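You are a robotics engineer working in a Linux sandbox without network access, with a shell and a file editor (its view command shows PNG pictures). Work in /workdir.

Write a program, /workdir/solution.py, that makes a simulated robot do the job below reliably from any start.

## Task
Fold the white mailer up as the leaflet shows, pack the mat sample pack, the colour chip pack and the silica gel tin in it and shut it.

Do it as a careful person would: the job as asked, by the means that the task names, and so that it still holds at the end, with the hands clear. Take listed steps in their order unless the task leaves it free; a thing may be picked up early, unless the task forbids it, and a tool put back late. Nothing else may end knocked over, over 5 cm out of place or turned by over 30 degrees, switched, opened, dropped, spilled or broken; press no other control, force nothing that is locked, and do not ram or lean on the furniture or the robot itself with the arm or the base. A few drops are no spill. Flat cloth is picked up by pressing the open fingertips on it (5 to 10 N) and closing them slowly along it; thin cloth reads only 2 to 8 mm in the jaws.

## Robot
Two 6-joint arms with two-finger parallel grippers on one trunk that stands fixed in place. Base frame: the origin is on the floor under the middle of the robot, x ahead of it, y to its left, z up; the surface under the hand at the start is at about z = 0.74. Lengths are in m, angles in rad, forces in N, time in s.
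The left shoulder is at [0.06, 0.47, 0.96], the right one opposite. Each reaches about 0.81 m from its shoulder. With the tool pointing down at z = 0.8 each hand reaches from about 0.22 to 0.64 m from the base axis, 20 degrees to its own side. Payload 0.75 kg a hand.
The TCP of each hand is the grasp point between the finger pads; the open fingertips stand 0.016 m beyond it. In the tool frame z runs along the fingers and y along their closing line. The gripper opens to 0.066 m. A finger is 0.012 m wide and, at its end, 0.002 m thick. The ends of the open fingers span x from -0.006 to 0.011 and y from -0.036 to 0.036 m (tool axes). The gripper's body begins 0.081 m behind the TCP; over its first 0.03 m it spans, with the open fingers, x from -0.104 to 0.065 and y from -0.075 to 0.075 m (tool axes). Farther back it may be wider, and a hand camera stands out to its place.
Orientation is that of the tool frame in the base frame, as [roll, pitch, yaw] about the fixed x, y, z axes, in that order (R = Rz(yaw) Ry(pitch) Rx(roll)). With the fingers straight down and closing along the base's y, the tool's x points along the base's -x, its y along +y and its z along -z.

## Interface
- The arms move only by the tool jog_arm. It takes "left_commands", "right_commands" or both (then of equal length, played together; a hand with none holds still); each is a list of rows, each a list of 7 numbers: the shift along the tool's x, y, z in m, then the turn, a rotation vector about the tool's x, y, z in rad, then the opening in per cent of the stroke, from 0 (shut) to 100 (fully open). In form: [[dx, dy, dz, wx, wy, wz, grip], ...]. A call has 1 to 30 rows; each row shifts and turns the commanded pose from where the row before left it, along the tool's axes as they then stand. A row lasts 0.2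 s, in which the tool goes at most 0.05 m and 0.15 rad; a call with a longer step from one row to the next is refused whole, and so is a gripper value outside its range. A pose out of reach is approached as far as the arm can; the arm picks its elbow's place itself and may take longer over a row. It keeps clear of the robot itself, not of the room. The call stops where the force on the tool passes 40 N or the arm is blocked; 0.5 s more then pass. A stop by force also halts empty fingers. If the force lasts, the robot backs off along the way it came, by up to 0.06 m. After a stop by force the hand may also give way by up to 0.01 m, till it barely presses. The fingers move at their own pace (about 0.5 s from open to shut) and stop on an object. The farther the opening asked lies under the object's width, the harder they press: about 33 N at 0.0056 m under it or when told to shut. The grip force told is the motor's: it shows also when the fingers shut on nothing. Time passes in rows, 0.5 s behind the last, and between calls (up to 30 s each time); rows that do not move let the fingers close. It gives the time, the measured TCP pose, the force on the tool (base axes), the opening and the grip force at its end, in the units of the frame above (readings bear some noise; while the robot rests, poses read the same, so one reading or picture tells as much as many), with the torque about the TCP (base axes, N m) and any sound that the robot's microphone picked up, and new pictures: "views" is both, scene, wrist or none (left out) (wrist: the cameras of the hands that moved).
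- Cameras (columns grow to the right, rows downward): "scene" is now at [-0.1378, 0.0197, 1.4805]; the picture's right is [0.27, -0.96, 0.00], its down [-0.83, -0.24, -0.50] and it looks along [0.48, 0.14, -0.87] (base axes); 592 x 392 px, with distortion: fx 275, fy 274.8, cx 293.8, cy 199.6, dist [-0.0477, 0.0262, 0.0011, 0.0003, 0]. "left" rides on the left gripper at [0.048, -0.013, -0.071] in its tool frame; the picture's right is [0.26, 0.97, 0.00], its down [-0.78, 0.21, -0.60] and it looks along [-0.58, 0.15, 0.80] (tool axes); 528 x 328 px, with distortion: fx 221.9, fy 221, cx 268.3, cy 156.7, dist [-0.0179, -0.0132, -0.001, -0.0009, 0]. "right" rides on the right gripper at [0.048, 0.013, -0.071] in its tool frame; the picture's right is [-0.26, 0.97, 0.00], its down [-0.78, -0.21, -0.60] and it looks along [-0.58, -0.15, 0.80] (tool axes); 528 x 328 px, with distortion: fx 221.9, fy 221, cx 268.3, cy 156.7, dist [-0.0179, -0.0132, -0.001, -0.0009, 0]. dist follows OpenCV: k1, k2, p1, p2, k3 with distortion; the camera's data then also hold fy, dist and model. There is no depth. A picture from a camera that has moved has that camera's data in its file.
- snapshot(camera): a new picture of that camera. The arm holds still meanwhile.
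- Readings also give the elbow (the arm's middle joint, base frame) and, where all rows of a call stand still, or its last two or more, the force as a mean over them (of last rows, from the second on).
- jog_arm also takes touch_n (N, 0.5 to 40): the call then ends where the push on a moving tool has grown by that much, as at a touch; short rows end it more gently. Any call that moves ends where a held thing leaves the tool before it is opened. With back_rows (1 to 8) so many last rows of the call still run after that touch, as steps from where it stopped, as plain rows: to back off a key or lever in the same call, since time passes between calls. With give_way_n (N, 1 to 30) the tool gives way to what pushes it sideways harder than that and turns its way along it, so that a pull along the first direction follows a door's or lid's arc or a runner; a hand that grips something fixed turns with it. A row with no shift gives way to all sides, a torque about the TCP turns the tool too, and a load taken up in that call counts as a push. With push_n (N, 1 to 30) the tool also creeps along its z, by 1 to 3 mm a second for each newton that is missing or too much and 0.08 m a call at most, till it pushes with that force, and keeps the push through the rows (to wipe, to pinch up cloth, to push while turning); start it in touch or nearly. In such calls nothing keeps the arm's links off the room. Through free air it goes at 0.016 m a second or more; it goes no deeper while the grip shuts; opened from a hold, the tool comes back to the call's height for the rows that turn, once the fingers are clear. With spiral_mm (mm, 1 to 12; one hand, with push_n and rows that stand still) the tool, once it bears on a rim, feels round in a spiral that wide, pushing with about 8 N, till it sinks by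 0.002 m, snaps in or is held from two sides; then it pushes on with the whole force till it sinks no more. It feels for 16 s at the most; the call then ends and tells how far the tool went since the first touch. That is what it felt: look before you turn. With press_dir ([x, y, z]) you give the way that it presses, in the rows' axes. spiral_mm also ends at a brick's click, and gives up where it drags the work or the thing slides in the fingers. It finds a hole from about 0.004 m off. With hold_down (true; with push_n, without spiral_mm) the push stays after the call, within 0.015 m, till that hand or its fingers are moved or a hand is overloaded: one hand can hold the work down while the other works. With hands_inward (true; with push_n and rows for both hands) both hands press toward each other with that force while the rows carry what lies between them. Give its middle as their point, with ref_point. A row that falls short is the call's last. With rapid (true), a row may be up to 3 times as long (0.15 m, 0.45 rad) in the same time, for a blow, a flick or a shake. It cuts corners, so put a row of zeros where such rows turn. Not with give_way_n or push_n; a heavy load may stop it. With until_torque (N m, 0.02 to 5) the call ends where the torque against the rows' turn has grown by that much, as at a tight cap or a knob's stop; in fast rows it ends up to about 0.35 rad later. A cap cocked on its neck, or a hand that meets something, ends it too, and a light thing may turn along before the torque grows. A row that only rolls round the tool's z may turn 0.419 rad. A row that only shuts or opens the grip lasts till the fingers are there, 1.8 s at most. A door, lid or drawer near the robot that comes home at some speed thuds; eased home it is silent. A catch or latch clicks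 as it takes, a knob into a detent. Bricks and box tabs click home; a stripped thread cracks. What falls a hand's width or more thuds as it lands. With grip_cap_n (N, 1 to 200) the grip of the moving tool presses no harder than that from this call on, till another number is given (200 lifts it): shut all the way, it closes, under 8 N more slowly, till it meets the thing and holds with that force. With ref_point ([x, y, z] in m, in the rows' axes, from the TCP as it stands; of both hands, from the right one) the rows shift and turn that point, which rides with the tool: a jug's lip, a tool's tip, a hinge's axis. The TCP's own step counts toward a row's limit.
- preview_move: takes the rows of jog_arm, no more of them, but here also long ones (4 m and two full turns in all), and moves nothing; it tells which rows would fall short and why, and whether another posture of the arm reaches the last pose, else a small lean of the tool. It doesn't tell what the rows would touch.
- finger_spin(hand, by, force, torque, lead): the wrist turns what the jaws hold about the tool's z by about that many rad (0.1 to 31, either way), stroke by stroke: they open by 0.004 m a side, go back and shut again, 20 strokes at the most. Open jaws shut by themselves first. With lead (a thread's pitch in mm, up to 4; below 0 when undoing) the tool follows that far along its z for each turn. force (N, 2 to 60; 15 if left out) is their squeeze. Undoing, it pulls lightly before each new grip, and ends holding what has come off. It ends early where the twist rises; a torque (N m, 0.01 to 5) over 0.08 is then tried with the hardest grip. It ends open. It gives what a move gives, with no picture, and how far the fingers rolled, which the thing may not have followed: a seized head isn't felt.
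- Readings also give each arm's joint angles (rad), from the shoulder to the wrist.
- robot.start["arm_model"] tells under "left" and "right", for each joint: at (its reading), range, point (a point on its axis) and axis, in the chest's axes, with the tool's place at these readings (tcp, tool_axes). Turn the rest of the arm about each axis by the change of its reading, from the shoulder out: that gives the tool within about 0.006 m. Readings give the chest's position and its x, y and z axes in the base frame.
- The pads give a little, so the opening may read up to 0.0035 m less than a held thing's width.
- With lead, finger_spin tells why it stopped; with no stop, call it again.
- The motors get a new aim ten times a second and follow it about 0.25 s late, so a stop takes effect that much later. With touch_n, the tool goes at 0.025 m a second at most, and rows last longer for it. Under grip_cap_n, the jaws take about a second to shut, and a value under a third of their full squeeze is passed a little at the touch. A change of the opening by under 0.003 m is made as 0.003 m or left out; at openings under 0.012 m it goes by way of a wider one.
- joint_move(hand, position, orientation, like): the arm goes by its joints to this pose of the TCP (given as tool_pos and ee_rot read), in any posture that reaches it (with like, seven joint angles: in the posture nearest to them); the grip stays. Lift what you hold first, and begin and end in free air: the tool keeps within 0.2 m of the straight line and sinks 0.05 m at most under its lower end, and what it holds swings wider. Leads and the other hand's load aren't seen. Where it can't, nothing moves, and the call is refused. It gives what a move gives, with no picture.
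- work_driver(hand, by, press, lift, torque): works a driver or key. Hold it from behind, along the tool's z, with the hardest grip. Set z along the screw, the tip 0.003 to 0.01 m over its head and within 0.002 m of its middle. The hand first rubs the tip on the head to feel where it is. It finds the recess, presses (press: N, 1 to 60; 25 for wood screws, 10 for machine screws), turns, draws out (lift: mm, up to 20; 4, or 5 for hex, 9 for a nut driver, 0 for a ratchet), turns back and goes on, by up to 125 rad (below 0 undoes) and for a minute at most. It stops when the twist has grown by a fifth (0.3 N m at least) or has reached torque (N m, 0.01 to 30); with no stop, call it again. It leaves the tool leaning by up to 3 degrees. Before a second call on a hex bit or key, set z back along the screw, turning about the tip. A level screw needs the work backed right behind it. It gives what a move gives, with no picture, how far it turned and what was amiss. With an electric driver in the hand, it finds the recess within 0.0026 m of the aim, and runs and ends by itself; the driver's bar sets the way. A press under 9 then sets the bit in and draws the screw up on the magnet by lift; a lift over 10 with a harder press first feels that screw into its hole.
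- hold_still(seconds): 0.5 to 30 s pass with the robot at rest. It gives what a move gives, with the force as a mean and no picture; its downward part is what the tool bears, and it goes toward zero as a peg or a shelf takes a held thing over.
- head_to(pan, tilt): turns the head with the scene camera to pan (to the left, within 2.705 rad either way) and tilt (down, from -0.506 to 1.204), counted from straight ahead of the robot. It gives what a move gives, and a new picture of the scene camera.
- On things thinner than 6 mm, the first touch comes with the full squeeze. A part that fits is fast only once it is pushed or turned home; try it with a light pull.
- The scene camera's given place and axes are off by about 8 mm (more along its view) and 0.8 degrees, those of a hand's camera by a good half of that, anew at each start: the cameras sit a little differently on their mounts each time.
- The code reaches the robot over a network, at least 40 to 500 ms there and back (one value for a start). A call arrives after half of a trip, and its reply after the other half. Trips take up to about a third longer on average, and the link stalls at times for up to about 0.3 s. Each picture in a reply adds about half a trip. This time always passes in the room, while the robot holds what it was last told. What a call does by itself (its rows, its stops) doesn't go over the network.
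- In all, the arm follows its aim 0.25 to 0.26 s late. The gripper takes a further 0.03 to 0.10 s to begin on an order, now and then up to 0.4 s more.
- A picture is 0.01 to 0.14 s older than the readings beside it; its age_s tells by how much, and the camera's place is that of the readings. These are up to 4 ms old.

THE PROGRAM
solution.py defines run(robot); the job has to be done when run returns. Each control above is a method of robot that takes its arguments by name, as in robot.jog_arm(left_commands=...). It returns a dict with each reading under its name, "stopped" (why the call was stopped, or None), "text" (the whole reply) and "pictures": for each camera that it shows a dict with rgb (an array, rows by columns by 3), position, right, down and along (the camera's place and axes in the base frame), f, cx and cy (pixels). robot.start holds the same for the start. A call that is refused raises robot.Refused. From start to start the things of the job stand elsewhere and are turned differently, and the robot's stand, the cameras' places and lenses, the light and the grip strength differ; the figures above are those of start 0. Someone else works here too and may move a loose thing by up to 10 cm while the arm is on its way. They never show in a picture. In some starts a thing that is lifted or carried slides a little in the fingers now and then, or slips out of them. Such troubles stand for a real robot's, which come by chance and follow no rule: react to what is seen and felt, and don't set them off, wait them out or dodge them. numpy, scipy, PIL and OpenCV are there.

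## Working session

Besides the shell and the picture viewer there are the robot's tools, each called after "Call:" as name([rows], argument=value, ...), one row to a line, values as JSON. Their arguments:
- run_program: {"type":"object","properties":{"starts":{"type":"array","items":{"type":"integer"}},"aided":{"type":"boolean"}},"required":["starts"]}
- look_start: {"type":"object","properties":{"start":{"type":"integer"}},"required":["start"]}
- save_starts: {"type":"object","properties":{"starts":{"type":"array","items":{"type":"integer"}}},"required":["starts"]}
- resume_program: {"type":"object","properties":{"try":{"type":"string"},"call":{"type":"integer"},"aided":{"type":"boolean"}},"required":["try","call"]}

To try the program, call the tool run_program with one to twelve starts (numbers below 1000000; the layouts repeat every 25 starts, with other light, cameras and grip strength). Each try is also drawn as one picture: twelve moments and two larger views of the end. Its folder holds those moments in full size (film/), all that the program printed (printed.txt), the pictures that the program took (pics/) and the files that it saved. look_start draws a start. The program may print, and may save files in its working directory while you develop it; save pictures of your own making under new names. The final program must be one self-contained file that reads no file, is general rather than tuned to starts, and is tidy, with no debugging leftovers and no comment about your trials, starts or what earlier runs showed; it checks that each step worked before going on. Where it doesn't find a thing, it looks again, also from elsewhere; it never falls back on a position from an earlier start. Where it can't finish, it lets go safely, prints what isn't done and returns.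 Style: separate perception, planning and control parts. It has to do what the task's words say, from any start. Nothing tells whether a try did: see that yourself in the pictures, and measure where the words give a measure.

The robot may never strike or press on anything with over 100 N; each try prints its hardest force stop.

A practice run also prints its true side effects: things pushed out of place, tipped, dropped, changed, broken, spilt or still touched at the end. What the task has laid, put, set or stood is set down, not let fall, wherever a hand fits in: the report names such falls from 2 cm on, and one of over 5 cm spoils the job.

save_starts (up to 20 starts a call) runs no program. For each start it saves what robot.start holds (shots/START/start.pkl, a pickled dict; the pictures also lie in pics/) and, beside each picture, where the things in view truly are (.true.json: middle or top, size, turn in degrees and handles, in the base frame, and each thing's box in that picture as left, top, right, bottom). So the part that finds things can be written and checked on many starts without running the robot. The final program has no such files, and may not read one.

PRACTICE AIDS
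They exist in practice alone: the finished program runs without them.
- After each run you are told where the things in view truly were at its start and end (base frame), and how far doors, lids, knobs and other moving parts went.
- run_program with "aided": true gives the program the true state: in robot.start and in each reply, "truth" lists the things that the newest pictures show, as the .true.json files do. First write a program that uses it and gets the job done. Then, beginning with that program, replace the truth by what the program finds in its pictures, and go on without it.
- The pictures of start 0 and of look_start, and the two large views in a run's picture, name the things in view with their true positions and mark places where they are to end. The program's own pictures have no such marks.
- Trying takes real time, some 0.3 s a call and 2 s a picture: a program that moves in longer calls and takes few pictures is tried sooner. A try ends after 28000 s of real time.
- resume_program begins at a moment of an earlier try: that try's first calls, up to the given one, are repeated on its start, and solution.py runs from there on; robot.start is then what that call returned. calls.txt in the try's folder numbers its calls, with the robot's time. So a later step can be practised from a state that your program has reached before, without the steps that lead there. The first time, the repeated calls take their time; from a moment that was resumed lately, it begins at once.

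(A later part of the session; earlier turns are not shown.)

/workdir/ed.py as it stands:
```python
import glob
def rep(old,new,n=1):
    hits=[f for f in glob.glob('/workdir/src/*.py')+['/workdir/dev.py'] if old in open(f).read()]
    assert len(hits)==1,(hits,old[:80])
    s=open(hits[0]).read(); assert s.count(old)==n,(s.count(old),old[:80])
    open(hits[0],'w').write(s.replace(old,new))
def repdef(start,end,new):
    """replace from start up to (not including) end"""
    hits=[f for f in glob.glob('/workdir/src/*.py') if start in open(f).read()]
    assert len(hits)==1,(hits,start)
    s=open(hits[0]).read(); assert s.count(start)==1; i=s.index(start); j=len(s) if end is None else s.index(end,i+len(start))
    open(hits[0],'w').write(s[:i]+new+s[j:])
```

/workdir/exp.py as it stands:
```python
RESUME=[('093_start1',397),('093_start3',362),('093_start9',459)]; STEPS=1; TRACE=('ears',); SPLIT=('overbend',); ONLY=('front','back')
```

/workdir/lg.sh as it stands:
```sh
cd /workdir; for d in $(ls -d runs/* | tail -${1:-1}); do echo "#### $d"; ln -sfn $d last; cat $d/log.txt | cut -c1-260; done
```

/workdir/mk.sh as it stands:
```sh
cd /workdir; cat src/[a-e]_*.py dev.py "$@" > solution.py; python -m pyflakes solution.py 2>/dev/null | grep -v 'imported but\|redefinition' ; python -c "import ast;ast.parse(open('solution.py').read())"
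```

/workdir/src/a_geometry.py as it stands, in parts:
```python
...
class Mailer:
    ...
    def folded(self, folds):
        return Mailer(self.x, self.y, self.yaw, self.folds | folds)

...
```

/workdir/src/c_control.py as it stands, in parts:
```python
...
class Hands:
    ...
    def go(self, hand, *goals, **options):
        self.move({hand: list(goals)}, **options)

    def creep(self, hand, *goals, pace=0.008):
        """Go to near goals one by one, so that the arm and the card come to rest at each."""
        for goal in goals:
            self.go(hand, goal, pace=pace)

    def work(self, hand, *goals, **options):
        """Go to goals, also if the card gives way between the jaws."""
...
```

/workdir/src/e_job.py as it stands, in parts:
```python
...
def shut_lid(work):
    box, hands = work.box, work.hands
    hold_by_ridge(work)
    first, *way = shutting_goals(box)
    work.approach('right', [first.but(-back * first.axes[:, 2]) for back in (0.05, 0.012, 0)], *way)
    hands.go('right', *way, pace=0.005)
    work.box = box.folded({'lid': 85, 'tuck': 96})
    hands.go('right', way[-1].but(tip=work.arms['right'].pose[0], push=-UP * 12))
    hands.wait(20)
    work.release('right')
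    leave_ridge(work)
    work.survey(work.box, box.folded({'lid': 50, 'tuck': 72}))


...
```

```bash
cd /workdir; grep -n -B3 -A1 "ears" runs/093_start3/log.txt | cut -c1-200 | head -12; sh lg.sh 1 | sed 's/BE+.[-0-9]* //;s/FE+.[-0-9]* //;s/ o[0-9.]* g[0-9.]*//g' | head -50
```

```text
17-313 raise back wall 33s:  [421,5,-84,t0] B=77 F=86 FE+=-10 FE-=-10 i+=17 i-=16 w+=6 | d(1,-1,-1) lid:7 w+:0 771/965
18-337 raise back wall 42s:  [414,4,-87,t0] B=88 BE+=-13 BE-=-13 F=86 FE+=-10 FE-=-10 i+=17 i-=16 w+=6 | d(2,-1,-0) w+:0 756/1023
19-   MOVED 374 white  [418.   3. 742. -87.   1.] -> [ 436.   -7.  741. -100.    0.]
20:362 turn left ears in 65s:  [436,-6,-100,t0] B=84 BE+=-13 BE-=-13 F=69 FE+=-10 FE-=12 i+=17 i-=16 w+=6 | d(-0,-1,-0)  880/1142
21-396 slide mailer to its place 24s:  [418,3,-91,t0] B=83 BE+=-13 BE-=-13 F=69 FE+=-10 FE-=12 i+=17 i-=16 w+=6 | d(1,-1,0)  837/1026
22:417 turn left ears in 53s:  [419,2,-90,t0] B=73 BE+=-13 BE-=82 F=77 FE+=-10 FE-=85 i+=17 i-=16 w+=6 | d(1,-1,-1)  777/984
23:453 turn right ears in 67s:  [418,2,-90,t0] B=72 BE+=83 BE-=82 F=76 FE+=85 FE-=85 i+=17 i-=16 w+=6 | d(1,-0,-1)  801/991
24-490 raise right side wall 31s:  [419,2,-91,t0] B=72 BE+=83 BE-=82 F=76 FE+=86 FE-=85 i+=19 i-=16 o+=51 w+=6 | d(0,-1,0)  709/945
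#### runs/100_start3
    - 374 [-121  -84   23] l e[-1 1 0] F[-1 -1 1] r e[0 0 0] F[0 -1 14] [414,4,-87,t0] B=88 BE-~-13 F=86 FE-=-10
    - 375 [-125  -79   23] l e[-1 2 0] F[-2 -2 2] r e[0 0 0] F[-1 0 14] [414,4,-87,t0] B=88 BE-~-13 F=86 FE-=-10
    - 376 [-128  -74   23] l e[-1 2 0] F[-2 -3 1] r e[0 0 0] F[0 0 13] [414,4,-87,t0] B=88 BE-~-13 F=86 FE-=-6
    - 377 [-130  -68   24] l e[-1 2 0] F[-1 -4 2] r e[0 0 0] F[0 0 14] [414,4,-87,t0] B=88 BE-~-13 F=87 FE+=-10
    - 378 [-131  -62   24] l e[-1 3 1] F[-1 -2 1] r e[0 0 0] F[-2 0 14] [414,4,-87,t0] B=88 BE-=-13 F=89 FE-=7
    - 379 [-131  -57   25] l e[0 0 0] F[-2 -3 2] r e[0 0 0] F[0 0 14] [414,4,-87,t0] B=88 BE-=-13 F=89 FE-=10
    - 380 [-131  -51   25] l e[0 0 0] F[-2 -3 1] r e[0 0 0] F[-1 0 13] [414,4,-87,t0] B=88 BE-=-13 F=93 FE-=13
    - 381 [-130  -46   26] l e[-1 -1 -1] F[-2 -4 2] r e[0 0 0] F[0 0 15] [414,4,-87,t0] B=88 BE-=-13 F=94 FE-=17
    - 382 [-128  -41   26] l e[-1 -1 -1] F[-2 -4 2] r e[0 0 0] F[-1 0 15] [414,4,-87,t0] B=88 BE-=-13 F=95 FE-=26
    - 383 [-126  -37   26] l e[-1 -2 -1] F[-4 -4 2] r e[0 0 0] F[-1 -1 15] [414,4,-87,t0] B=88 BE-=-13 F=95 FE-=32
    - 384 [-124  -33   27] l e[-1 -1 -1] F[-5 -6 2] r e[1 1 0] F[-1 0 15] [415,4,-87,t0] B=87 BE-=-13 F=94 FE-=39
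    - 385 [-121  -30   27] l e[-1 0 0] F[-4 -4 2] r e[1 1 0] F[2 -2 15] [415,4,-87,t0] B=87 BE-=-13 F=93 FE-=48
    - 386 [-118  -27   27] l e[-1 1 0] F[-4 -2 2] r e[1 1 0] F[-2 2 14] [415,4,-87,t0] B=87 BE-=-13 F=93 FE-=57
    - 387 [-114  -24   27] l e[-1 1 1] F[-3 -3 1] r e[1 1 0] F[-2 2 17] [415,4,-87,t0] B=87 BE-=-13 F=93 FE-=64
    - 388 [-110  -22   28] l e[-2 2 1] F[-3 -3 2] r e[1 1 0] F[-2 2 16] [415,4,-87,t0] B=87 BE-=-13 F=93 FE-=72
    - 389 [-106  -21   28] l e[-1 2 1] F[-4 -3 2] r e[1 1 0] F[-1 2 16] [415,4,-87,t0] B=87 BE-=-13 F=91 FE-=80
    - 390 [-102  -20   28] l e[-2 2 1] F[-4 -2 1] r e[1 1 0] F[-2 2 16] [415,4,-87,t0] B=87 BE-=-13 F=88 FE-=86
    - 391 [-98 -19  28] l e[-1 2 1] F[-3 -3 2] r e[1 1 0] F[-2 0 16] [415,4,-87,t0] B=87 BE-=-13 F=86 FE-=93
    - 392 [-94 -19  28] l e[-1 1 0] F[-3 -2 2] r e[1 1 0] F[-2 1 17] [415,4,-87,t0] B=87 BE-=-13 F=84 FE-=100
    - 393 [-90 -19  28] l e[0 2 1] F[-3 -2 2] r e[1 1 0] F[-1 2 16] [415,4,-87,t0] B=87 BE-=-13 F=82 FE-=106
    - 394 [-85 -20  28] l e[-1 1 1] F[-3 -2 1] r e[1 1 0] F[-3 2 15] [415,4,-87,t0] B=87 BE-=-13 F=81 FE-=112
    - 395 [-81 -21  28] l e[0 1 1] F[-3 -2 2] r e[1 1 0] F[-2 2 16] [415,4,-87,t0] B=87 BE-=-13 F=81 FE-=118
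    - 396 [-77 -23  27] l e[0 1 1] F[-2 -1 3] r e[1 1 0] F[-2 1 16] [415,4,-87,t0] B=87 BE-=-13 F=80 FE-=124
    - 397 [-75 -24  27] l e[0 0 1] F[-3 -1 2] r e[1 1 0] F[-2 1 16] [415,4,-87,t0] B=87 BE-=-13 F=80 FE-=130
    - 398 [-72 -26  27] l e[0 0 1] F[-3 -2 2] r e[1 1 0] F[-1 1 17] [415,4,-87,t0] B=87 BE-=-13 F=80 FE-=133
    - 408 [-116   95   22] l e[-3 -1 0] F[-2 -3 2] r e[1 1 0] F[0 1 15] [415,3,-87,t0] B=87 BE-=-13 F=79 FE-~79
    - 409 [-123   87   22] l e[-2 -1 -1] F[0 4 -3] r e[1 1 0] F[0 1 15] [415,3,-87,t0] B=87 BE-=-13 F=79 FE-~79
    - 410 [-128   78   22] l e[-2 -1 -1] F[1 4 -4] r e[1 1 0] F[0 0 15] [415,3,-87,t0] B=87 BE-=-10 F=79 FE-=79
    - 411 [-131   72   22] l e[-2 -1 -1] F[1 3 -3] r e[1 1 0] F[-1 0 16] [415,3,-87,t0] B=87 BE-=-5 F=79 FE-=79
    - 412 [-133   65   23] l e[-3 -1 -1] F[1 3 -3] r e[1 1 0] F[0 1 16] [415,3,-87,t0] B=87 F=79 FE-=79
    - 413 [-133   59   23] l e[-4 -1 -1] F[1 5 -3] r e[1 1 0] F[-1 0 14] [415,3,-87,t0] B=87 BE-=6 F=79 FE-=79
    - 414 [-133   54   24] l e[-3 0 -1] F[1 5 -4] r e[1 1 0] F[0 0 16] [415,3,-87,t0] B=87 BE-=14 F=79 FE-=79
    - 415 [-132   48   24] l e[-4 0 -2] F[1 4 -4] r e[1 1 0] F[0 1 15] [415,3,-87,t0] B=87 BE-=19 F=79 FE-=79
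    - 416 [-131   43   24] l e[-5 1 -2] F[0 4 -4] r e[1 1 0] F[0 0 15] [415,3,-87,t0] B=87 BE-=26 F=79 FE-=79
    - 417 [-128   37   25] l e[-4 0 -2] F[1 4 -3] r e[1 1 0] F[-1 1 15] [415,3,-87,t0] B=87 BE-=34 F=79 FE-=79
    - 418 [-125   33   25] l e[-4 0 -1] F[1 3 -3] r e[1 1 0] F[-1 1 14] [415,3,-87,t0] B=86 BE-=42 F=79 FE-=79
    - 419 [-122   29   25] l e[-4 -1 -1] F[0 3 -4] r e[1 1 0] F[-1 1 16] [415,3,-87,t0] B=86 BE-=49 F=79 FE-=79
    - 420 [-119   26   26] l e[-3 0 -1] F[1 3 -4] r e[1 1 0] F[0 0 15] [415,3,-87,t0] B=86 BE-=56 F=79 FE-=79
    - 421 [-115   24   26] l e[-3 0 0] F[1 3 -4] r e[1 1 0] F[-1 0 15] [415,3,-87,t0] B=86 BE-=62 F=79 FE-=79
    - 422 [-111   21   26] l e[-4 1 1] F[0 3 -2] r e[1 1 0] F[1 0 16] [415,3,-87,t0] B=85 BE-=67 F=79 FE-=79
    - 423 [-106   19   26] l e[-4 1 1] F[-1 0 2] r e[1 1 0] F[0 0 16] [415,3,-87,t0] B=86 BE-=73 F=79 FE-=79
    - 424 [-101   18   26] l e[-4 -1 0] F[-3 -1 2] r e[1 1 0] F[0 0 15] [415,3,-87,t0] B=85 BE-=80 F=79 FE-=79
    - 425 [-96  18  26] l e[-4 -1 0] F[-3 -2 1] r e[1 1 0] F[-1 0 16] [415,3,-87,t0] B=85 BE-=87 F=79 FE-=79
    - 426 [-92  18  26] l e[-5 0 -1] F[-2 -3 2] r e[1 1 0] F[0 0 15] [415,3,-87,t0] B=85 BE-=92 F=79 FE-=79
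    - 427 [-88  18  26] l e[-4 0 0] F[-3 -2 2] r e[1 1 0] F[-1 1 15] [415,3,-87,t0] B=84 BE-=97 F=79 FE-=79
    - 428 [-85  19  26] l e[-5 0 0] F[-3 -2 2] r e[1 1 0] F[-1 0 16] [415,3,-87,t0] B=84 BE-=103 F=79 FE-=79
    - 429 [-81  20  26] l e[-5 1 1] F[-2 -3 3] r e[1 1 0] F[0 1 15] [415,3,-87,t0] B=81 BE-=109 F=79 FE-=79
    - 430 [-77  22  26] l e[-6 1 0] F[-4 -3 2] r e[1 1 0] F[-1 -1 15] [415,3,-87,t0] B=80 BE-=115 F=79 FE-=79
    - 431 [-74  24  26] l e[-5 2 1] F[-4 -2 2] r e[1 1 0] F[0 0 15] [415,3,-87,t0] B=78 BE-=123 F=79 FE-=79
```

```bash
cd /workdir; python - <<'E'
from ed import *
rep("    hands.go('right', *way, pace=0.005)\n    work.box = box.folded({'lid': 85","    hands.creep('right', *way, pace=0.005)\n    work.box = box.folded({'lid': 85")
E
echo "MAXFAIL=5" > exp.py; sh mk.sh exp.py
```

```text
(no output)
```

Call:
run_program(starts=[0,10,11,14,15,17,18,19], aided=true)

```text
start 0: the program ran to its end; ended at 1328 s after 790 calls; force stops 0; side effects: none; picture: runs/101_start0/film.png
truly, at the start (base frame, m): white mailer middle [0.358, 0.015, 0.741], turned -119.0 degrees; mat sample pack middle [0.509, -0.293, 0.748], turned -3.0 degrees; white mailer inside top [0.362, 0.013, 0.743], turned -119.0 degrees; colour chip pack middle [0.315, 0.342, 0.748], turned 50.0 degrees; silica gel tin middle [0.536, 0.235, 0.748], turned -117.0 degrees; white mailer left inner wall middle [0.454, 0.186, 0.741], turned to 0.0 degrees (shut 90.0, open 0.0); white mailer left wall top middle [0.438, 0.157, 0.741], turned to 0.0 degrees (shut 90.0, open 0.0); white mailer left front ear middle [0.345, 0.158, 0.741], turned to -0.0 degrees (shut 90.0, open 0.0); white mailer left outer wall middle [0.421, 0.128, 0.741],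 turned to -0.0 degrees (shut 90.0, open 0.0); white mailer left back ear middle [0.487, 0.078, 0.741], turned to 0.0 degrees (shut 90.0, open 0.0); white mailer right outer wall middle [0.295, -0.097, 0.741], turned to -0.0 degrees (shut 90.0, open 0.0); white mailer right wall top middle [0.278, -0.127, 0.741], turned to 0.0 degrees (shut 90.0, open 0.0); white mailer right front ear middle [0.229, -0.048, 0.741], turned to -0.0 degrees (shut 90.0, open 0.0); white mailer right inner wall middle [0.262, -0.156, 0.741], turned to 0.0 degrees (shut 90.0, open 0.0); white mailer front wall middle [0.286, 0.056, 0.741], turned to 0.0 degrees (shut 90.0, open 0.0); white mailer right back ear middle [0.371, -0.128, 0.741], turned to 0.0 degrees (shut 90.0, open 0.0)
truly, at the end (base frame, m): white mailer middle [0.411, 0.008, 0.741], turned -93.0 degrees; mat sample pack middle [0.433, -0.371, 0.748], turned -2.0 degrees; white mailer inside top [0.415, 0.007, 0.743], turned -93.0 degrees; colour chip pack middle [0.33, 0.372, 0.748], turned -180.0 degrees; silica gel tin middle [0.496, 0.373, 0.748], turned -179.0 degrees; white mailer right front ear middle [0.374, -0.088, 0.772], turned to 83.6 degrees (shut 90.0, open 0.0); white mailer left front ear middle [0.385, 0.107, 0.772], turned to 82.3 degrees (shut 90.0, open 0.0); white mailer left inner wall middle [0.42, 0.163, 0.819], turned to 19.0 degrees (shut 90.0, open 0.0); white mailer front wall middle [0.357, 0.011, 0.772], turned to 85.9 degrees (shut 90.0, open 0.0); white mailer right lid wing middle [0.464, -0.105, 0.853], turned to 5.6 degrees (shut 90.0, open 0.0); white mailer left wall top middle [0.42, 0.149, 0.789], turned to 1.2 degrees (shut 90.0, open 0.0); white mailer left lid wing middle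 [0.479, 0.113, 0.853], turned to 0.1 degrees (shut 90.0, open 0.0); white mailer left outer wall middle [0.418, 0.126, 0.764], turned to 47.6 degrees (shut 90.0, open 0.0); white mailer right back ear middle [0.438, -0.091, 0.772], turned to 86.2 degrees (shut 90.0, open 0.0); white mailer right outer wall middle [0.404, -0.121, 0.742], turned to 0.0 degrees (shut 90.0, open 0.0); white mailer left back ear middle [0.449, 0.103, 0.772], turned to 82.4 degrees (shut 90.0, open 0.0)
truly, parts that move: white mailer left inner wall turns from 90 (shut) to 0 (open) degrees: 0 at the start, 0 to 37 on the way, 19 at the end; white mailer left wall top turns from 90 (shut) to 0 (open) degrees: 0 at the start, -0.6 to 9.6 on the way, 1.2 at the end; white mailer left front ear turns from 90 (shut) to 0 (open) degrees: -0 at the start, -21.4 to 133.8 on the way, 82.3 at the end; white mailer left outer wall turns from 90 (shut) to 0 (open) degrees: -0 at the start, -0.2 to 90.4 on the way, 47.6 at the end; white mailer left back ear turns from 90 (shut) to 0 (open) degrees: 0 at the start, -32.4 to 138.4 on the way, 82.4 at the end; white mailer right outer wall turns from 90 (shut) to 0 (open) degrees: -0 at the start, -0.1 to 0.2 on the way, 0 at the end; white mailer right wall top turns from 90 (shut) to 0 (open) degrees: 0 at the start, -0.1 to 2.5 on the way, -0.1 at the end; white mailer right front ear turns from 90 (shut) to 0 (open) degrees: -0 at the start, -21.4 to 140.5 on the way, 83.6 at the end
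Could not lock the left side wall: the left hand does not reach all the way.
Could not lock the left side wall: the left hand does not reach all the way.
Could not lock the left side wall: the left hand does not reach all the way.
Could not lock the left side wall: the left hand does not reach all the way.
Could not lock the left side wall: the left hand does not reach all the way.

start 10: the program ran to its end; ended at 1082 s after 573 calls; force stops 0; side effects: none; picture: runs/101_start10/film.png
truly, at the start (base frame, m): white mailer middle [0.311, -0.034, 0.741], turned -94.0 degrees; mat sample pack middle [0.466, -0.268, 0.748], turned -172.0 degrees; white mailer inside top [0.315, -0.034, 0.743], turned -94.0 degrees; colour chip pack middle [0.396, 0.365, 0.748], turned 145.0 degrees; silica gel tin middle [0.528, 0.152, 0.748], turned -104.0 degrees; white mailer left inner wall middle [0.326, 0.162, 0.741], turned to 0.0 degrees (shut 90.0, open 0.0); white mailer left wall top middle [0.323, 0.129, 0.741], turned to 0.0 degrees (shut 90.0, open 0.0); white mailer left outer wall middle [0.321, 0.095, 0.741], turned to -0.0 degrees (shut 90.0, open 0.0); white mailer left back ear middle [0.401, 0.078, 0.741], turned to 0.0 degrees (shut 90.0, open 0.0); white mailer right back ear middle [0.383, -0.158, 0.741], turned to 0.0 degrees (shut 90.0, open 0.0); white mailer right outer wall middle [0.301, -0.162, 0.741], turned to -0.0 degrees (shut 90.0, open 0.0); white mailer back wall middle [0.394, -0.04, 0.741], turned to -0.0 degrees (shut 90.0, open 0.0); white mailer right wall top middle [0.298, -0.196, 0.741], turned to 0.0 degrees (shut 90.0, open 0.0); white mailer left front ear middle [0.238, 0.09, 0.741], turned to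 -0.0 degrees (shut 90.0, open 0.0); white mailer right front ear middle [0.22, -0.145, 0.741], turned to -0.0 degrees (shut 90.0, open 0.0); white mailer left lid wing middle [0.483, 0.063, 0.741], turned to 0.0 degrees (shut 90.0, open 0.0)
truly, at the end (base frame, m): white mailer middle [0.371, 0.009, 0.741], turned -90.0 degrees; mat sample pack middle [0.429, -0.371, 0.748], turned -180.0 degrees; white mailer inside top [0.375, 0.009, 0.743], turned -90.0 degrees; colour chip pack middle [0.396, 0.365, 0.748], turned 145.0 degrees; silica gel tin middle [0.493, 0.367, 0.748], turned -177.0 degrees; white mailer right front ear middle [0.29, -0.11, 0.747], turned to 0.0 degrees (shut 90.0, open 0.0); white mailer left front ear middle [0.289, 0.126, 0.747], turned to 0.0 degrees (shut 90.0, open 0.0); white mailer front wall middle [0.288, 0.008, 0.747], turned to 10.3 degrees (shut 90.0, open 0.0); white mailer right outer wall middle [0.371, -0.12, 0.742], turned to 0.0 degrees (shut 90.0, open 0.0); white mailer left outer wall middle [0.37, 0.138, 0.742], turned to 0.1 degrees (shut 90.0, open 0.0); white mailer right wall top middle [0.372, -0.154, 0.742], turned to 0.1 degrees (shut 90.0, open 0.0); white mailer left wall top middle [0.37, 0.172, 0.742], turned to 0.1 degrees (shut 90.0, open 0.0); white mailer right inner wall middle [0.372, -0.186, 0.75], turned to 17.0 degrees (shut 90.0, open 0.0); white mailer left inner wall middle [0.369, 0.204, 0.75], turned to 16.3 degrees (shut 90.0, open 0.0); white mailer right back ear middle [0.453, -0.109, 0.742], turned to 0.0 degrees (shut 90.0, open 0.0); white mailer left back ear middle [0.451, 0.127, 0.742], turned to 0.0 degrees (shut 90.0, open 0.0)
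truly, parts that move: white mailer left inner wall turns from 90 (shut) to 0 (open) degrees: 0 at the start, 0 to 35.5 on the way, 16.3 at the end; white mailer left wall top turns from 90 (shut) to 0 (open) degrees: 0 at the start, -0.8 to 2.5 on the way, 0.1 at the end; white mailer left outer wall turns from 90 (shut) to 0 (open) degrees: -0 at the start, -0.2 to 0.2 on the way, 0.1 at the end; white mailer left back ear turns from 90 (shut) to 0 (open) degrees: 0 at the start, 0 to 0.1 on the way, 0 at the end; white mailer right back ear turns from 90 (shut) to 0 (open) degrees: 0 at the start, 0 to 0 on the way, 0 at the end; white mailer right outer wall turns from 90 (shut) to 0 (open) degrees: -0 at the start, -0.1 to 0.1 on the way, 0 at the end; white mailer back wall turns from 90 (shut) to 0 (open) degrees: -0 at the start, -2.7 to -0 on the way, -0 at the end; white mailer right wall top turns from 90 (shut) to 0 (open) degrees: 0 at the start, -0.5 to 1.3 on the way, 0.1 at the end

start 11: the program ran to its end; ended at 2542 s after 1256 calls; force stops 0; side effects: none; picture: runs/101_start11/film.png
truly, at the start (base frame, m): white mailer middle [0.343, 0.028, 0.741], turned -139.0 degrees; mat sample pack middle [0.356, -0.311, 0.748], turned 77.0 degrees; white mailer inside top [0.345, 0.025, 0.743], turned -139.0 degrees; colour chip pack middle [0.338, 0.248, 0.748], turned 172.0 degrees; silica gel tin middle [0.543, 0.305, 0.748], turned -175.0 degrees; white mailer left front ear middle [0.379, 0.167, 0.741], turned to -0.0 degrees (shut 90.0, open 0.0); white mailer left inner wall middle [0.492, 0.156, 0.741], turned to 0.0 degrees (shut 90.0, open 0.0); white mailer left wall top middle [0.466, 0.134, 0.741], turned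 to 0.0 degrees (shut 90.0, open 0.0); white mailer left outer wall middle [0.441, 0.112, 0.741], turned to -0.0 degrees (shut 90.0, open 0.0); white mailer right outer wall middle [0.245, -0.056, 0.741], turned to -0.0 degrees (shut 90.0, open 0.0); white mailer right back ear middle [0.306, -0.111, 0.741], turned to 0.0 degrees (shut 90.0, open 0.0); white mailer right wall top middle [0.219, -0.078, 0.741], turned to 0.0 degrees (shut 90.0, open 0.0); white mailer right inner wall middle [0.194, -0.1, 0.741], turned to 0.0 degrees (shut 90.0, open 0.0); white mailer right front ear middle [0.2, 0.013, 0.741], turned to -0.0 degrees (shut 90.0, open 0.0); white mailer back wall middle [0.397, -0.035, 0.741], turned to -0.0 degrees (shut 90.0, open 0.0); white mailer front wall middle [0.289, 0.091, 0.741], turned to 0.0 degrees (shut 90.0, open 0.0)
truly, at the end (base frame, m): white mailer right wall top middle [0.42, -0.105, 0.803], turned to 81.6 degrees (shut 90.0, open 0.0); white mailer left wall top middle [0.423, 0.085, 0.803], turned to 83.3 degrees (shut 90.0, open 0.0); white mailer right inner wall middle [0.42, -0.101, 0.774], turned to 97.6 degrees (shut 90.0, open 0.0); white mailer left outer wall middle [0.423, 0.088, 0.772], turned to 89.6 degrees (shut 90.0, open 0.0); white mailer left inner wall middle [0.423, 0.081, 0.773], turned to 96.1 degrees (shut 90.0, open 0.0); white mailer left lid wing middle [0.424, 0.077, 0.778], turned to 88.9 degrees (shut 90.0, open 0.0)
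truly, parts that move: white mailer left front ear turns from 90 (shut) to 0 (open) degrees: -0 at the start, -23.8 to 132.8 on the way, 89.5 at the end; white mailer left inner wall turns from 90 (shut) to 0 (open) degrees: 0 at the start, 0 to 111.8 on the way, 96.1 at the end; white mailer left wall top turns from 90 (shut) to 0 (open) degrees: 0 at the start, -0.7 to 97.8 on the way, 83.3 at the end; white mailer left outer wall turns from 90 (shut) to 0 (open) degrees: -0 at the start, -0.2 to 90.5 on the way, 89.6 at the end; white mailer right outer wall turns from 90 (shut) to 0 (open) degrees: -0 at the start, -0.2 to 90.4 on the way, 89.6 at the end; white mailer right back ear turns from 90 (shut) to 0 (open) degrees: 0 at the start, -27.8 to 139.9 on the way, 89.5 at the end; white mailer right wall top turns from 90 (shut) to 0 (open) degrees: 0 at the start, 0 to 98.4 on the way, 81.6 at the end; white mailer right inner wall turns from 90 (shut) to 0 (open) degrees: 0 at the start, 0 to 106.9 on the way, 97.6 at the end

start 14: the program ran to its end; ended at 2222 s after 1270 calls; force stops 1, the hardest at 40 N; side effects: none; picture: runs/101_start14/film.png
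truly, at the start (base frame, m): white mailer middle [0.374, 0.02, 0.741], turned -101.0 degrees; mat sample pack middle [0.541, -0.278, 0.748], turned -102.0 degrees; white mailer inside top [0.378, 0.019, 0.743], turned -101.0 degrees; colour chip pack middle [0.347, 0.344, 0.748], turned 88.0 degrees; silica gel tin middle [0.512, 0.252, 0.748], turned 140.0 degrees; white mailer left wall top middle [0.405, 0.18, 0.741], turned to 0.0 degrees (shut 90.0, open 0.0); white mailer left inner wall middle [0.412, 0.213, 0.741], turned to 0.0 degrees (shut 90.0, open 0.0); white mailer left outer wall middle [0.399, 0.147, 0.741], turned to -0.0 degrees (shut 90.0, open 0.0); white mailer left front ear middle [0.317, 0.152, 0.741], turned to -0.0 degrees (shut 90.0, open 0.0); white mailer left back ear middle [0.477, 0.12, 0.741], turned to 0.0 degrees (shut 90.0, open 0.0); white mailer right front ear middle [0.272, -0.08, 0.741], turned to -0.0 degrees (shut 90.0, open 0.0); white mailer right outer wall middle [0.349, -0.106, 0.741], turned to -0.0 degrees (shut 90.0, open 0.0); white mailer front wall middle [0.293, 0.036, 0.741], turned to -0.0 degrees (shut 90.0, open 0.0); white mailer right wall top middle [0.343, -0.14, 0.741], turned to 0.0 degrees (shut 90.0, open 0.0); white mailer right inner wall middle [0.337, -0.172, 0.741], turned to 0.0 degrees (shut 90.0, open 0.0); white mailer back wall middle [0.456, 0.004, 0.741], turned to -0.0 degrees (shut 90.0, open 0.0)
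truly, at the end (base frame, m): white mailer middle [0.429, -0.073, 0.741], turned -105.0 degrees; mat sample pack middle [0.431, -0.07, 0.751], turned -105.0 degrees; white mailer inside top [0.433, -0.074, 0.743], turned -105.0 degrees; colour chip pack middle [0.433, -0.07, 0.767], turned -106.0 degrees; silica gel tin middle [0.435, -0.07, 0.783], turned -105.0 degrees; white mailer tuck flap middle [0.401, -0.065, 0.886], turned to 60.2 degrees (shut 90.0, open 0.0); white mailer lid middle [0.454, -0.079, 0.845], turned to 33.9 degrees (shut 90.0, open 0.0); white mailer left lid wing middle [0.458, 0.011, 0.833], turned to 86.6 degrees (shut 90.0, open 0.0); white mailer front wall middle [0.378, -0.059, 0.772], turned to 89.1 degrees (shut 90.0, open 0.0); white mailer left wall top middle [0.454, 0.019, 0.803], turned to 82.7 degrees (shut 90.0, open 0.0); white mailer right lid wing middle [0.413, -0.16, 0.833], turned to 85.8 degrees (shut 90.0, open 0.0); white mailer left inner wall middle [0.453, 0.016, 0.773], turned to 96.5 degrees (shut 90.0, open 0.0); white mailer right wall top middle [0.405, -0.165, 0.802], turned to 91.8 degrees (shut 90.0, open 0.0); white mailer left outer wall middle [0.455, 0.022, 0.772], turned to 89.6 degrees (shut 90.0, open 0.0); white mailer right inner wall middle [0.406, -0.161, 0.772], turned to 87.5 degrees (shut 90.0, open 0.0); white mailer right outer wall middle [0.404, -0.168, 0.772], turned to 89.5 degrees (shut 90.0, open 0.0)
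truly, parts that move: white mailer left wall top turns from 90 (shut) to 0 (open) degrees: 0 at the start, 0 to 98.7 on the way, 82.7 at the end; white mailer left inner wall turns from 90 (shut) to 0 (open) degrees: 0 at the start, 0 to 112.4 on the way, 96.5 at the end; white mailer left outer wall turns from 90 (shut) to 0 (open) degrees: -0 at the start, -0.2 to 90.5 on the way, 89.6 at the end; white mailer left front ear turns from 90 (shut) to 0 (open) degrees: -0 at the start, -30.4 to 142.7 on the way, 89.5 at the end; white mailer left back ear turns from 90 (shut) to 0 (open) degrees: 0 at the start, -27.6 to 140.5 on the way, 89.4 at the end; white mailer right front ear turns from 90 (shut) to 0 (open) degrees: -0 at the start, -30.4 to 138.9 on the way, 89.4 at the end; white mailer right outer wall turns from 90 (shut) to 0 (open) degrees: -0 at the start, -0.1 to 90.4 on the way, 89.5 at the end; white mailer front wall turns from 90 (shut) to 0 (open) degrees: -0 at the start, -0 to 147.5 on the way, 89.1 at the end
Could not set aside the mat sample pack: a move ended early: stopped in row 8 (right hand): the held thing left the tool; the commanded pose is now the measured one.
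Could not shut the lid: a move ended early: stopped in row 2 (right hand): the held thing left the tool; the commanded pose is now the measured one.
Could not prop the back wall: a move ended early: stopped in row 5 (left hand): the force on the tool passed its limit at 40 N (the readings are from after the stop); the commanded pose is now the measured one.
Could not find the mailer again: the mailer cannot be made out.

start 15: the program ran to its end; ended at 1284 s after 781 calls; force stops 0; side effects: none; picture: runs/101_start15/film.png
truly, at the start (base frame, m): white mailer middle [0.388, 0.041, 0.741], turned -66.0 degrees; mat sample pack middle [0.534, -0.23, 0.748], turned -137.0 degrees; white mailer inside top [0.392, 0.043, 0.743], turned -66.0 degrees; colour chip pack middle [0.456, 0.432, 0.748], turned 26.0 degrees; silica gel tin middle [0.631, 0.436, 0.748], turned 129.0 degrees; white mailer front wall middle [0.313, 0.008, 0.741], turned to -0.0 degrees (shut 90.0, open 0.0); white mailer right front ear middle [0.362, -0.1, 0.741], turned to -0.0 degrees (shut 90.0, open 0.0); white mailer right outer wall middle [0.441, -0.076, 0.741], turned to -0.0 degrees (shut 90.0, open 0.0); white mailer right wall top middle [0.455, -0.107, 0.741], turned to 0.0 degrees (shut 90.0, open 0.0); white mailer right inner wall middle [0.469, -0.138, 0.741], turned to 0.0 degrees (shut 90.0, open 0.0); white mailer left inner wall middle [0.308, 0.221, 0.741], turned to 0.0 degrees (shut 90.0, open 0.0); white mailer right back ear middle [0.511, -0.033, 0.741], turned to 0.0 degrees (shut 90.0, open 0.0); white mailer back wall middle [0.464, 0.075, 0.741], turned to -0.0 degrees (shut 90.0, open 0.0); white mailer left wall top middle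 [0.322, 0.19, 0.741], turned to 0.0 degrees (shut 90.0, open 0.0); white mailer left back ear middle [0.415, 0.183, 0.741], turned to 0.0 degrees (shut 90.0, open 0.0); white mailer left outer wall middle [0.336, 0.159, 0.741], turned to -0.0 degrees (shut 90.0, open 0.0)
truly, at the end (base frame, m): white mailer middle [0.416, 0.004, 0.741], turned -89.0 degrees; mat sample pack middle [0.433, -0.372, 0.748], turned 180.0 degrees; white mailer inside top [0.42, 0.004, 0.743], turned -89.0 degrees; colour chip pack middle [0.456, 0.432, 0.748], turned 26.0 degrees; silica gel tin middle [0.631, 0.436, 0.748], turned 129.0 degrees; white mailer left inner wall middle [0.414, 0.16, 0.819], turned to 18.9 degrees (shut 90.0, open 0.0); white mailer left front ear middle [0.383, 0.101, 0.772], turned to 82.7 degrees (shut 90.0, open 0.0); white mailer right front ear middle [0.386, -0.094, 0.772], turned to 83.5 degrees (shut 90.0, open 0.0); white mailer left wall top middle [0.414, 0.146, 0.789], turned to 1.3 degrees (shut 90.0, open 0.0); white mailer front wall middle [0.362, 0.003, 0.772], turned to 86.5 degrees (shut 90.0, open 0.0); white mailer right lid wing middle [0.472, -0.105, 0.854], turned to 6.0 degrees (shut 90.0, open 0.0); white mailer left lid wing middle [0.471, 0.114, 0.854], turned to 0.1 degrees (shut 90.0, open 0.0); white mailer left outer wall middle [0.414, 0.123, 0.764], turned to 46.9 degrees (shut 90.0, open 0.0); white mailer tuck flap middle [0.475, 0.004, 0.931], turned to -0.0 degrees (shut 90.0, open 0.0); white mailer left back ear middle [0.445, 0.101, 0.772], turned to 83.6 degrees (shut 90.0, open 0.0); white mailer right back ear middle [0.448, -0.094, 0.772], turned to 83.5 degrees (shut 90.0, open 0.0)
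truly, parts that move: white mailer front wall turns from 90 (shut) to 0 (open) degrees: -0 at the start, -0 to 144.8 on the way, 86.5 at the end; white mailer right front ear turns from 90 (shut) to 0 (open) degrees: -0 at the start, -23.5 to 140.3 on the way, 83.5 at the end; white mailer right outer wall turns from 90 (shut) to 0 (open) degrees: -0 at the start, -0.2 to 0.1 on the way, 0 at the end; white mailer right wall top turns from 90 (shut) to 0 (open) degrees: 0 at the start, 0 to 5.4 on the way, 0.3 at the end; white mailer right inner wall turns from 90 (shut) to 0 (open) degrees: 0 at the start, 0 to 35 on the way, 15.8 at the end; white mailer left inner wall turns from 90 (shut) to 0 (open) degrees: 0 at the start, 0 to 36.5 on the way, 18.9 at the end; white mailer right back ear turns from 90 (shut) to 0 (open) degrees: 0 at the start, -27.8 to 140.3 on the way, 83.5 at the end; white mailer back wall turns from 90 (shut) to 0 (open) degrees: -0 at the start, -0.4 to 148 on the way, 87.5 at the end
Could not lock the left side wall: the left hand does not reach all the way.
Could not lock the left side wall: the left hand does not reach all the way.
Could not lock the left side wall: the left hand does not reach all the way.
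Could not lock the left side wall: the left hand does not reach all the way.
Could not lock the left side wall: the left hand does not reach all the way.

start 17: the program ran to its end; ended at 2557 s after 1353 calls; force stops 0; side effects: none; picture: runs/101_start17/film.png
truly, at the start (base frame, m): white mailer middle [0.343, 0.16, 0.741], turned -74.0 degrees; mat sample pack middle [0.351, -0.203, 0.748], turned -24.0 degrees; white mailer inside top [0.347, 0.161, 0.743], turned -74.0 degrees; colour chip pack middle [0.501, 0.464, 0.748], turned -104.0 degrees; silica gel tin middle [0.612, 0.362, 0.748], turned -10.0 degrees; white mailer right front ear middle [0.297, 0.024, 0.741], turned to -0.0 degrees (shut 90.0, open 0.0); white mailer right outer wall middle [0.378, 0.036, 0.741], turned to -0.0 degrees (shut 90.0, open 0.0); white mailer right wall top middle [0.388, 0.003, 0.741], turned to 0.0 degrees (shut 90.0, open 0.0); white mailer right inner wall middle [0.397, -0.029, 0.741], turned to 0.0 degrees (shut 90.0, open 0.0); white mailer front wall middle [0.264, 0.137, 0.741], turned to -0.0 degrees (shut 90.0, open 0.0); white mailer left inner wall middle [0.29, 0.349, 0.741], turned to 0.0 degrees (shut 90.0, open 0.0); white mailer left wall top middle [0.299, 0.317, 0.741], turned to 0.0 degrees (shut 90.0, open 0.0); white mailer right back ear middle [0.454, 0.069, 0.741], turned to 0.0 degrees (shut 90.0, open 0.0); white mailer left outer wall middle [0.308, 0.284, 0.741], turned to -0.0 degrees (shut 90.0, open 0.0); white mailer left back ear middle [0.39, 0.296, 0.741], turned to 0.0 degrees (shut 90.0, open 0.0); white mailer left front ear middle [0.233, 0.251, 0.741], turned to -0.0 degrees (shut 90.0, open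 0.0)
truly, at the end (base frame, m): white mailer left wall top middle [0.432, 0.104, 0.803], turned to 90.1 degrees (shut 90.0, open 0.0); white mailer left outer wall middle [0.432, 0.108, 0.772], turned to 89.6 degrees (shut 90.0, open 0.0); white mailer right wall top middle [0.42, -0.085, 0.803], turned to 85.7 degrees (shut 90.0, open 0.0); white mailer left inner wall middle [0.432, 0.101, 0.773], turned to 90.3 degrees (shut 90.0, open 0.0); white mailer left lid wing middle [0.433, 0.097, 0.778], turned to 87.9 degrees (shut 90.0, open 0.0); white mailer right outer wall middle [0.42, -0.089, 0.772], turned to 89.6 degrees (shut 90.0, open 0.0); white mailer right inner wall middle [0.42, -0.082, 0.773], turned to 94.7 degrees (shut 90.0, open 0.0)
truly, parts that move: white mailer right front ear turns from 90 (shut) to 0 (open) degrees: -0 at the start, -27.9 to 133.1 on the way, 89.5 at the end; white mailer right outer wall turns from 90 (shut) to 0 (open) degrees: -0 at the start, -0.1 to 90.4 on the way, 89.6 at the end; white mailer right wall top turns from 90 (shut) to 0 (open) degrees: 0 at the start, -0.2 to 98.7 on the way, 85.7 at the end; white mailer right inner wall turns from 90 (shut) to 0 (open) degrees: 0 at the start, 0 to 107.5 on the way, 94.7 at the end; white mailer front wall turns from 90 (shut) to 0 (open) degrees: -0 at the start, -0 to 146.8 on the way, 89.3 at the end; white mailer left inner wall turns from 90 (shut) to 0 (open) degrees: 0 at the start, 0 to 110.9 on the way, 90.3 at the end; white mailer left wall top turns from 90 (shut) to 0 (open) degrees: 0 at the start, -0.3 to 98 on the way, 90.1 at the end; white mailer right back ear turns from 90 (shut) to 0 (open) degrees: 0 at the start, -31.2 to 140.3 on the way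, 89.5 at the end
Could not raise the back wall: the right hand does not reach all the way.

start 18: the program ran to its end; ended at 828 s after 454 calls; force stops 0; side effects: none; picture: runs/101_start18/film.png
truly, at the start (base frame, m): white mailer middle [0.352, 0.003, 0.741], turned -94.0 degrees; mat sample pack middle [0.623, -0.295, 0.748], turned 3.0 degrees; white mailer inside top [0.356, 0.003, 0.743], turned -94.0 degrees; colour chip pack middle [0.281, 0.351, 0.748], turned 123.0 degrees; silica gel tin middle [0.416, 0.298, 0.748], turned 15.0 degrees; white mailer left front ear middle [0.279, 0.127, 0.741], turned to -0.0 degrees (shut 90.0, open 0.0); white mailer left wall top middle [0.364, 0.166, 0.741], turned to 0.0 degrees (shut 90.0, open 0.0); white mailer left outer wall middle [0.361, 0.132, 0.741], turned to -0.0 degrees (shut 90.0, open 0.0); white mailer left inner wall middle [0.366, 0.199, 0.741], turned to 0.0 degrees (shut 90.0, open 0.0); white mailer right front ear middle [0.262, -0.108, 0.741], turned to -0.0 degrees (shut 90.0, open 0.0); white mailer front wall middle [0.269, 0.009, 0.741], turned to 0.0 degrees (shut 90.0, open 0.0); white mailer right outer wall middle [0.342, -0.125, 0.741], turned to -0.0 degrees (shut 90.0, open 0.0); white mailer right wall top middle [0.34, -0.159, 0.741], turned to 0.0 degrees (shut 90.0, open 0.0); white mailer left back ear middle [0.442, 0.115, 0.741], turned to 0.0 degrees (shut 90.0, open 0.0); white mailer right inner wall middle [0.337, -0.192, 0.741], turned to 0.0 degrees (shut 90.0, open 0.0); white mailer right back ear middle [0.424, -0.12, 0.741], turned to 0.0 degrees (shut 90.0, open 0.0)
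truly, at the end (base frame, m): white mailer middle [0.387, 0.01, 0.742], turned -89.0 degrees; mat sample pack middle [0.436, -0.369, 0.748], turned 178.0 degrees; white mailer inside top [0.391, 0.01, 0.743], turned -89.0 degrees; colour chip pack middle [0.281, 0.351, 0.748], turned 123.0 degrees; silica gel tin middle [0.496, 0.374, 0.748], turned -174.0 degrees; white mailer left inner wall middle [0.383, 0.206, 0.742], turned to 0.7 degrees (shut 90.0, open 0.0); white mailer right inner wall middle [0.391, -0.186, 0.742], turned to -0.0 degrees (shut 90.0, open 0.0); white mailer left wall top middle [0.384, 0.173, 0.742], turned to -0.7 degrees (shut 90.0, open 0.0); white mailer left front ear middle [0.303, 0.126, 0.742], turned to 0.0 degrees (shut 90.0, open 0.0); white mailer right wall top middle [0.391, -0.153, 0.742], turned to -0.0 degrees (shut 90.0, open 0.0); white mailer left outer wall middle [0.385, 0.139, 0.742], turned to 0.1 degrees (shut 90.0, open 0.0); white mailer right front ear middle [0.308, -0.11, 0.742], turned to 0.0 degrees (shut 90.0, open 0.0); white mailer right outer wall middle [0.39, -0.119, 0.742], turned to 0.0 degrees (shut 90.0, open 0.0); white mailer left back ear middle [0.466, 0.13, 0.742], turned to 0.0 degrees (shut 90.0, open 0.0); white mailer right back ear middle [0.471, -0.106, 0.742], turned to 0.0 degrees (shut 90.0, open 0.0)
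truly, parts that move: white mailer left front ear turns from 90 (shut) to 0 (open) degrees: -0 at the start, -0 to -0 on the way, 0 at the end; white mailer left wall top turns from 90 (shut) to 0 (open) degrees: 0 at the start, -1.3 to 0 on the way, -0.7 at the end; white mailer left outer wall turns from 90 (shut) to 0 (open) degrees: -0 at the start, -0.1 to 0.1 on the way, 0.1 at the end; white mailer left inner wall turns from 90 (shut) to 0 (open) degrees: 0 at the start, 0 to 1.2 on the way, 0.7 at the end; white mailer right front ear turns from 90 (shut) to 0 (open) degrees: -0 at the start, -0 to -0 on the way, 0 at the end; white mailer front wall turns from 90 (shut) to 0 (open) degrees: 0 at the start, 0 to 0 on the way, 0 at the end; white mailer right outer wall turns from 90 (shut) to 0 (open) degrees: -0 at the start, -0 to -0 on the way, 0 at the end; white mailer right wall top turns from 90 (shut) to 0 (open) degrees: 0 at the start, 0 to 0 on the way, -0 at the end
Could not set aside the mat sample pack: the mat sample pack is not where it was.

start 19: the program ran to its end; ended at 1976 s after 1122 calls; force stops 3, the hardest at 40 N; side effects: none; picture: runs/101_start19/film.png
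truly, at the start (base frame, m): white mailer middle [0.326, 0.087, 0.741], turned -80.0 degrees; mat sample pack middle [0.456, -0.218, 0.748], turned 65.0 degrees; white mailer inside top [0.33, 0.088, 0.743], turned -80.0 degrees; colour chip pack middle [0.255, 0.383, 0.748], turned -162.0 degrees; silica gel tin middle [0.454, 0.344, 0.748], turned 165.0 degrees; white mailer right outer wall middle [0.349, -0.04, 0.741], turned to -0.0 degrees (shut 90.0, open 0.0); white mailer right back ear middle [0.427, -0.014, 0.741], turned to 0.0 degrees (shut 90.0, open 0.0); white mailer right wall top middle [0.355, -0.073, 0.741], turned to 0.0 degrees (shut 90.0, open 0.0); white mailer right front ear middle [0.267, -0.044, 0.741], turned to -0.0 degrees (shut 90.0, open 0.0); white mailer back wall middle [0.408, 0.102, 0.741], turned to -0.0 degrees (shut 90.0, open 0.0); white mailer right inner wall middle [0.361, -0.106, 0.741], turned to 0.0 degrees (shut 90.0, open 0.0); white mailer front wall middle [0.244, 0.072, 0.741], turned to 0.0 degrees (shut 90.0, open 0.0); white mailer right lid wing middle [0.508, 0.01, 0.741], turned to 0.0 degrees (shut 90.0, open 0.0); white mailer lid middle [0.488, 0.117, 0.741], turned to -0.0 degrees (shut 90.0, open 0.0); white mailer left inner wall middle [0.29, 0.28, 0.741], turned to 0.0 degrees (shut 90.0, open 0.0); white mailer left wall top middle [0.296, 0.247, 0.741], turned to 0.0 degrees (shut 90.0, open 0.0)
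truly, at the end (base frame, m): white mailer middle [0.408, -0.003, 0.741], turned -85.0 degrees; mat sample pack middle [0.434, -0.37, 0.748], turned 178.0 degrees; white mailer inside top [0.412, -0.003, 0.743], turned -85.0 degrees; colour chip pack middle [0.255, 0.383, 0.748], turned -162.0 degrees; silica gel tin middle [0.454, 0.344, 0.748], turned 165.0 degrees; white mailer left inner wall middle [0.399, 0.105, 0.808], turned to 71.0 degrees (shut 90.0, open 0.0); white mailer left front ear middle [0.366, 0.091, 0.774], turned to 83.6 degrees (shut 90.0, open 0.0); white mailer left wall top middle [0.396, 0.132, 0.794], turned to 33.9 degrees (shut 90.0, open 0.0); white mailer right front ear middle [0.382, -0.103, 0.774], turned to 84.8 degrees (shut 90.0, open 0.0); white mailer front wall middle [0.351, -0.008, 0.771], turned to 81.3 degrees (shut 90.0, open 0.0); white mailer left outer wall middle [0.398, 0.113, 0.766], turned to 52.7 degrees (shut 90.0, open 0.0); white mailer left lid wing middle [0.463, 0.111, 0.853], turned to 0.1 degrees (shut 90.0, open 0.0); white mailer right lid wing middle [0.479, -0.107, 0.853], turned to 5.1 degrees (shut 90.0, open 0.0); white mailer left back ear middle [0.432, 0.098, 0.773], turned to 81.9 degrees (shut 90.0, open 0.0); white mailer right back ear middle [0.449, -0.097, 0.773], turned to 83.5 degrees (shut 90.0, open 0.0); white mailer lid middle [0.472, 0.002, 0.853], turned to 0.2 degrees (shut 90.0, open 0.0)
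truly, parts that move: white mailer right outer wall turns from 90 (shut) to 0 (open) degrees: -0 at the start, -0.2 to 0.6 on the way, 0.5 at the end; white mailer right back ear turns from 90 (shut) to 0 (open) degrees: 0 at the start, -27.8 to 141.5 on the way, 83.5 at the end; white mailer right wall top turns from 90 (shut) to 0 (open) degrees: 0 at the start, -0.1 to 4.6 on the way, -0.1 at the end; white mailer right front ear turns from 90 (shut) to 0 (open) degrees: -0 at the start, -17.6 to 143.6 on the way, 84.8 at the end; white mailer back wall turns from 90 (shut) to 0 (open) degrees: -0 at the start, -0.3 to 148.1 on the way, 83.9 at the end; white mailer right inner wall turns from 90 (shut) to 0 (open) degrees: 0 at the start, 0 to 34.8 on the way, 15.5 at the end; white mailer front wall turns from 90 (shut) to 0 (open) degrees: 0 at the start, 0 to 143.2 on the way, 81.3 at the end; white mailer right lid wing turns from 90 (shut) to 0 (open) degrees: 0 at the start, 0 to 18.1 on the way, 5.1 at the end
Could not raise the front wall: a move ended early: stopped in row 1 (left hand): the force on the tool passed its limit at 40 N (the readings are from after the stop); the commanded pose is now the measured one.
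Could not raise the front wall: a move ended early: stopped in row 1 (left hand): the force on the tool passed its limit at 40 N (the readings are from after the stop); the commanded pose is now the measured one.
Could not raise the front wall: a move ended early: stopped in row 1 (left hand): the force on the tool passed its limit at 40 N (the readings are from after the stop); the commanded pose is now the measured one.
Could not lock the left side wall: a move ended early: stopped in row 1 (left hand): the held thing left the tool; the commanded pose is now the measured one.
```

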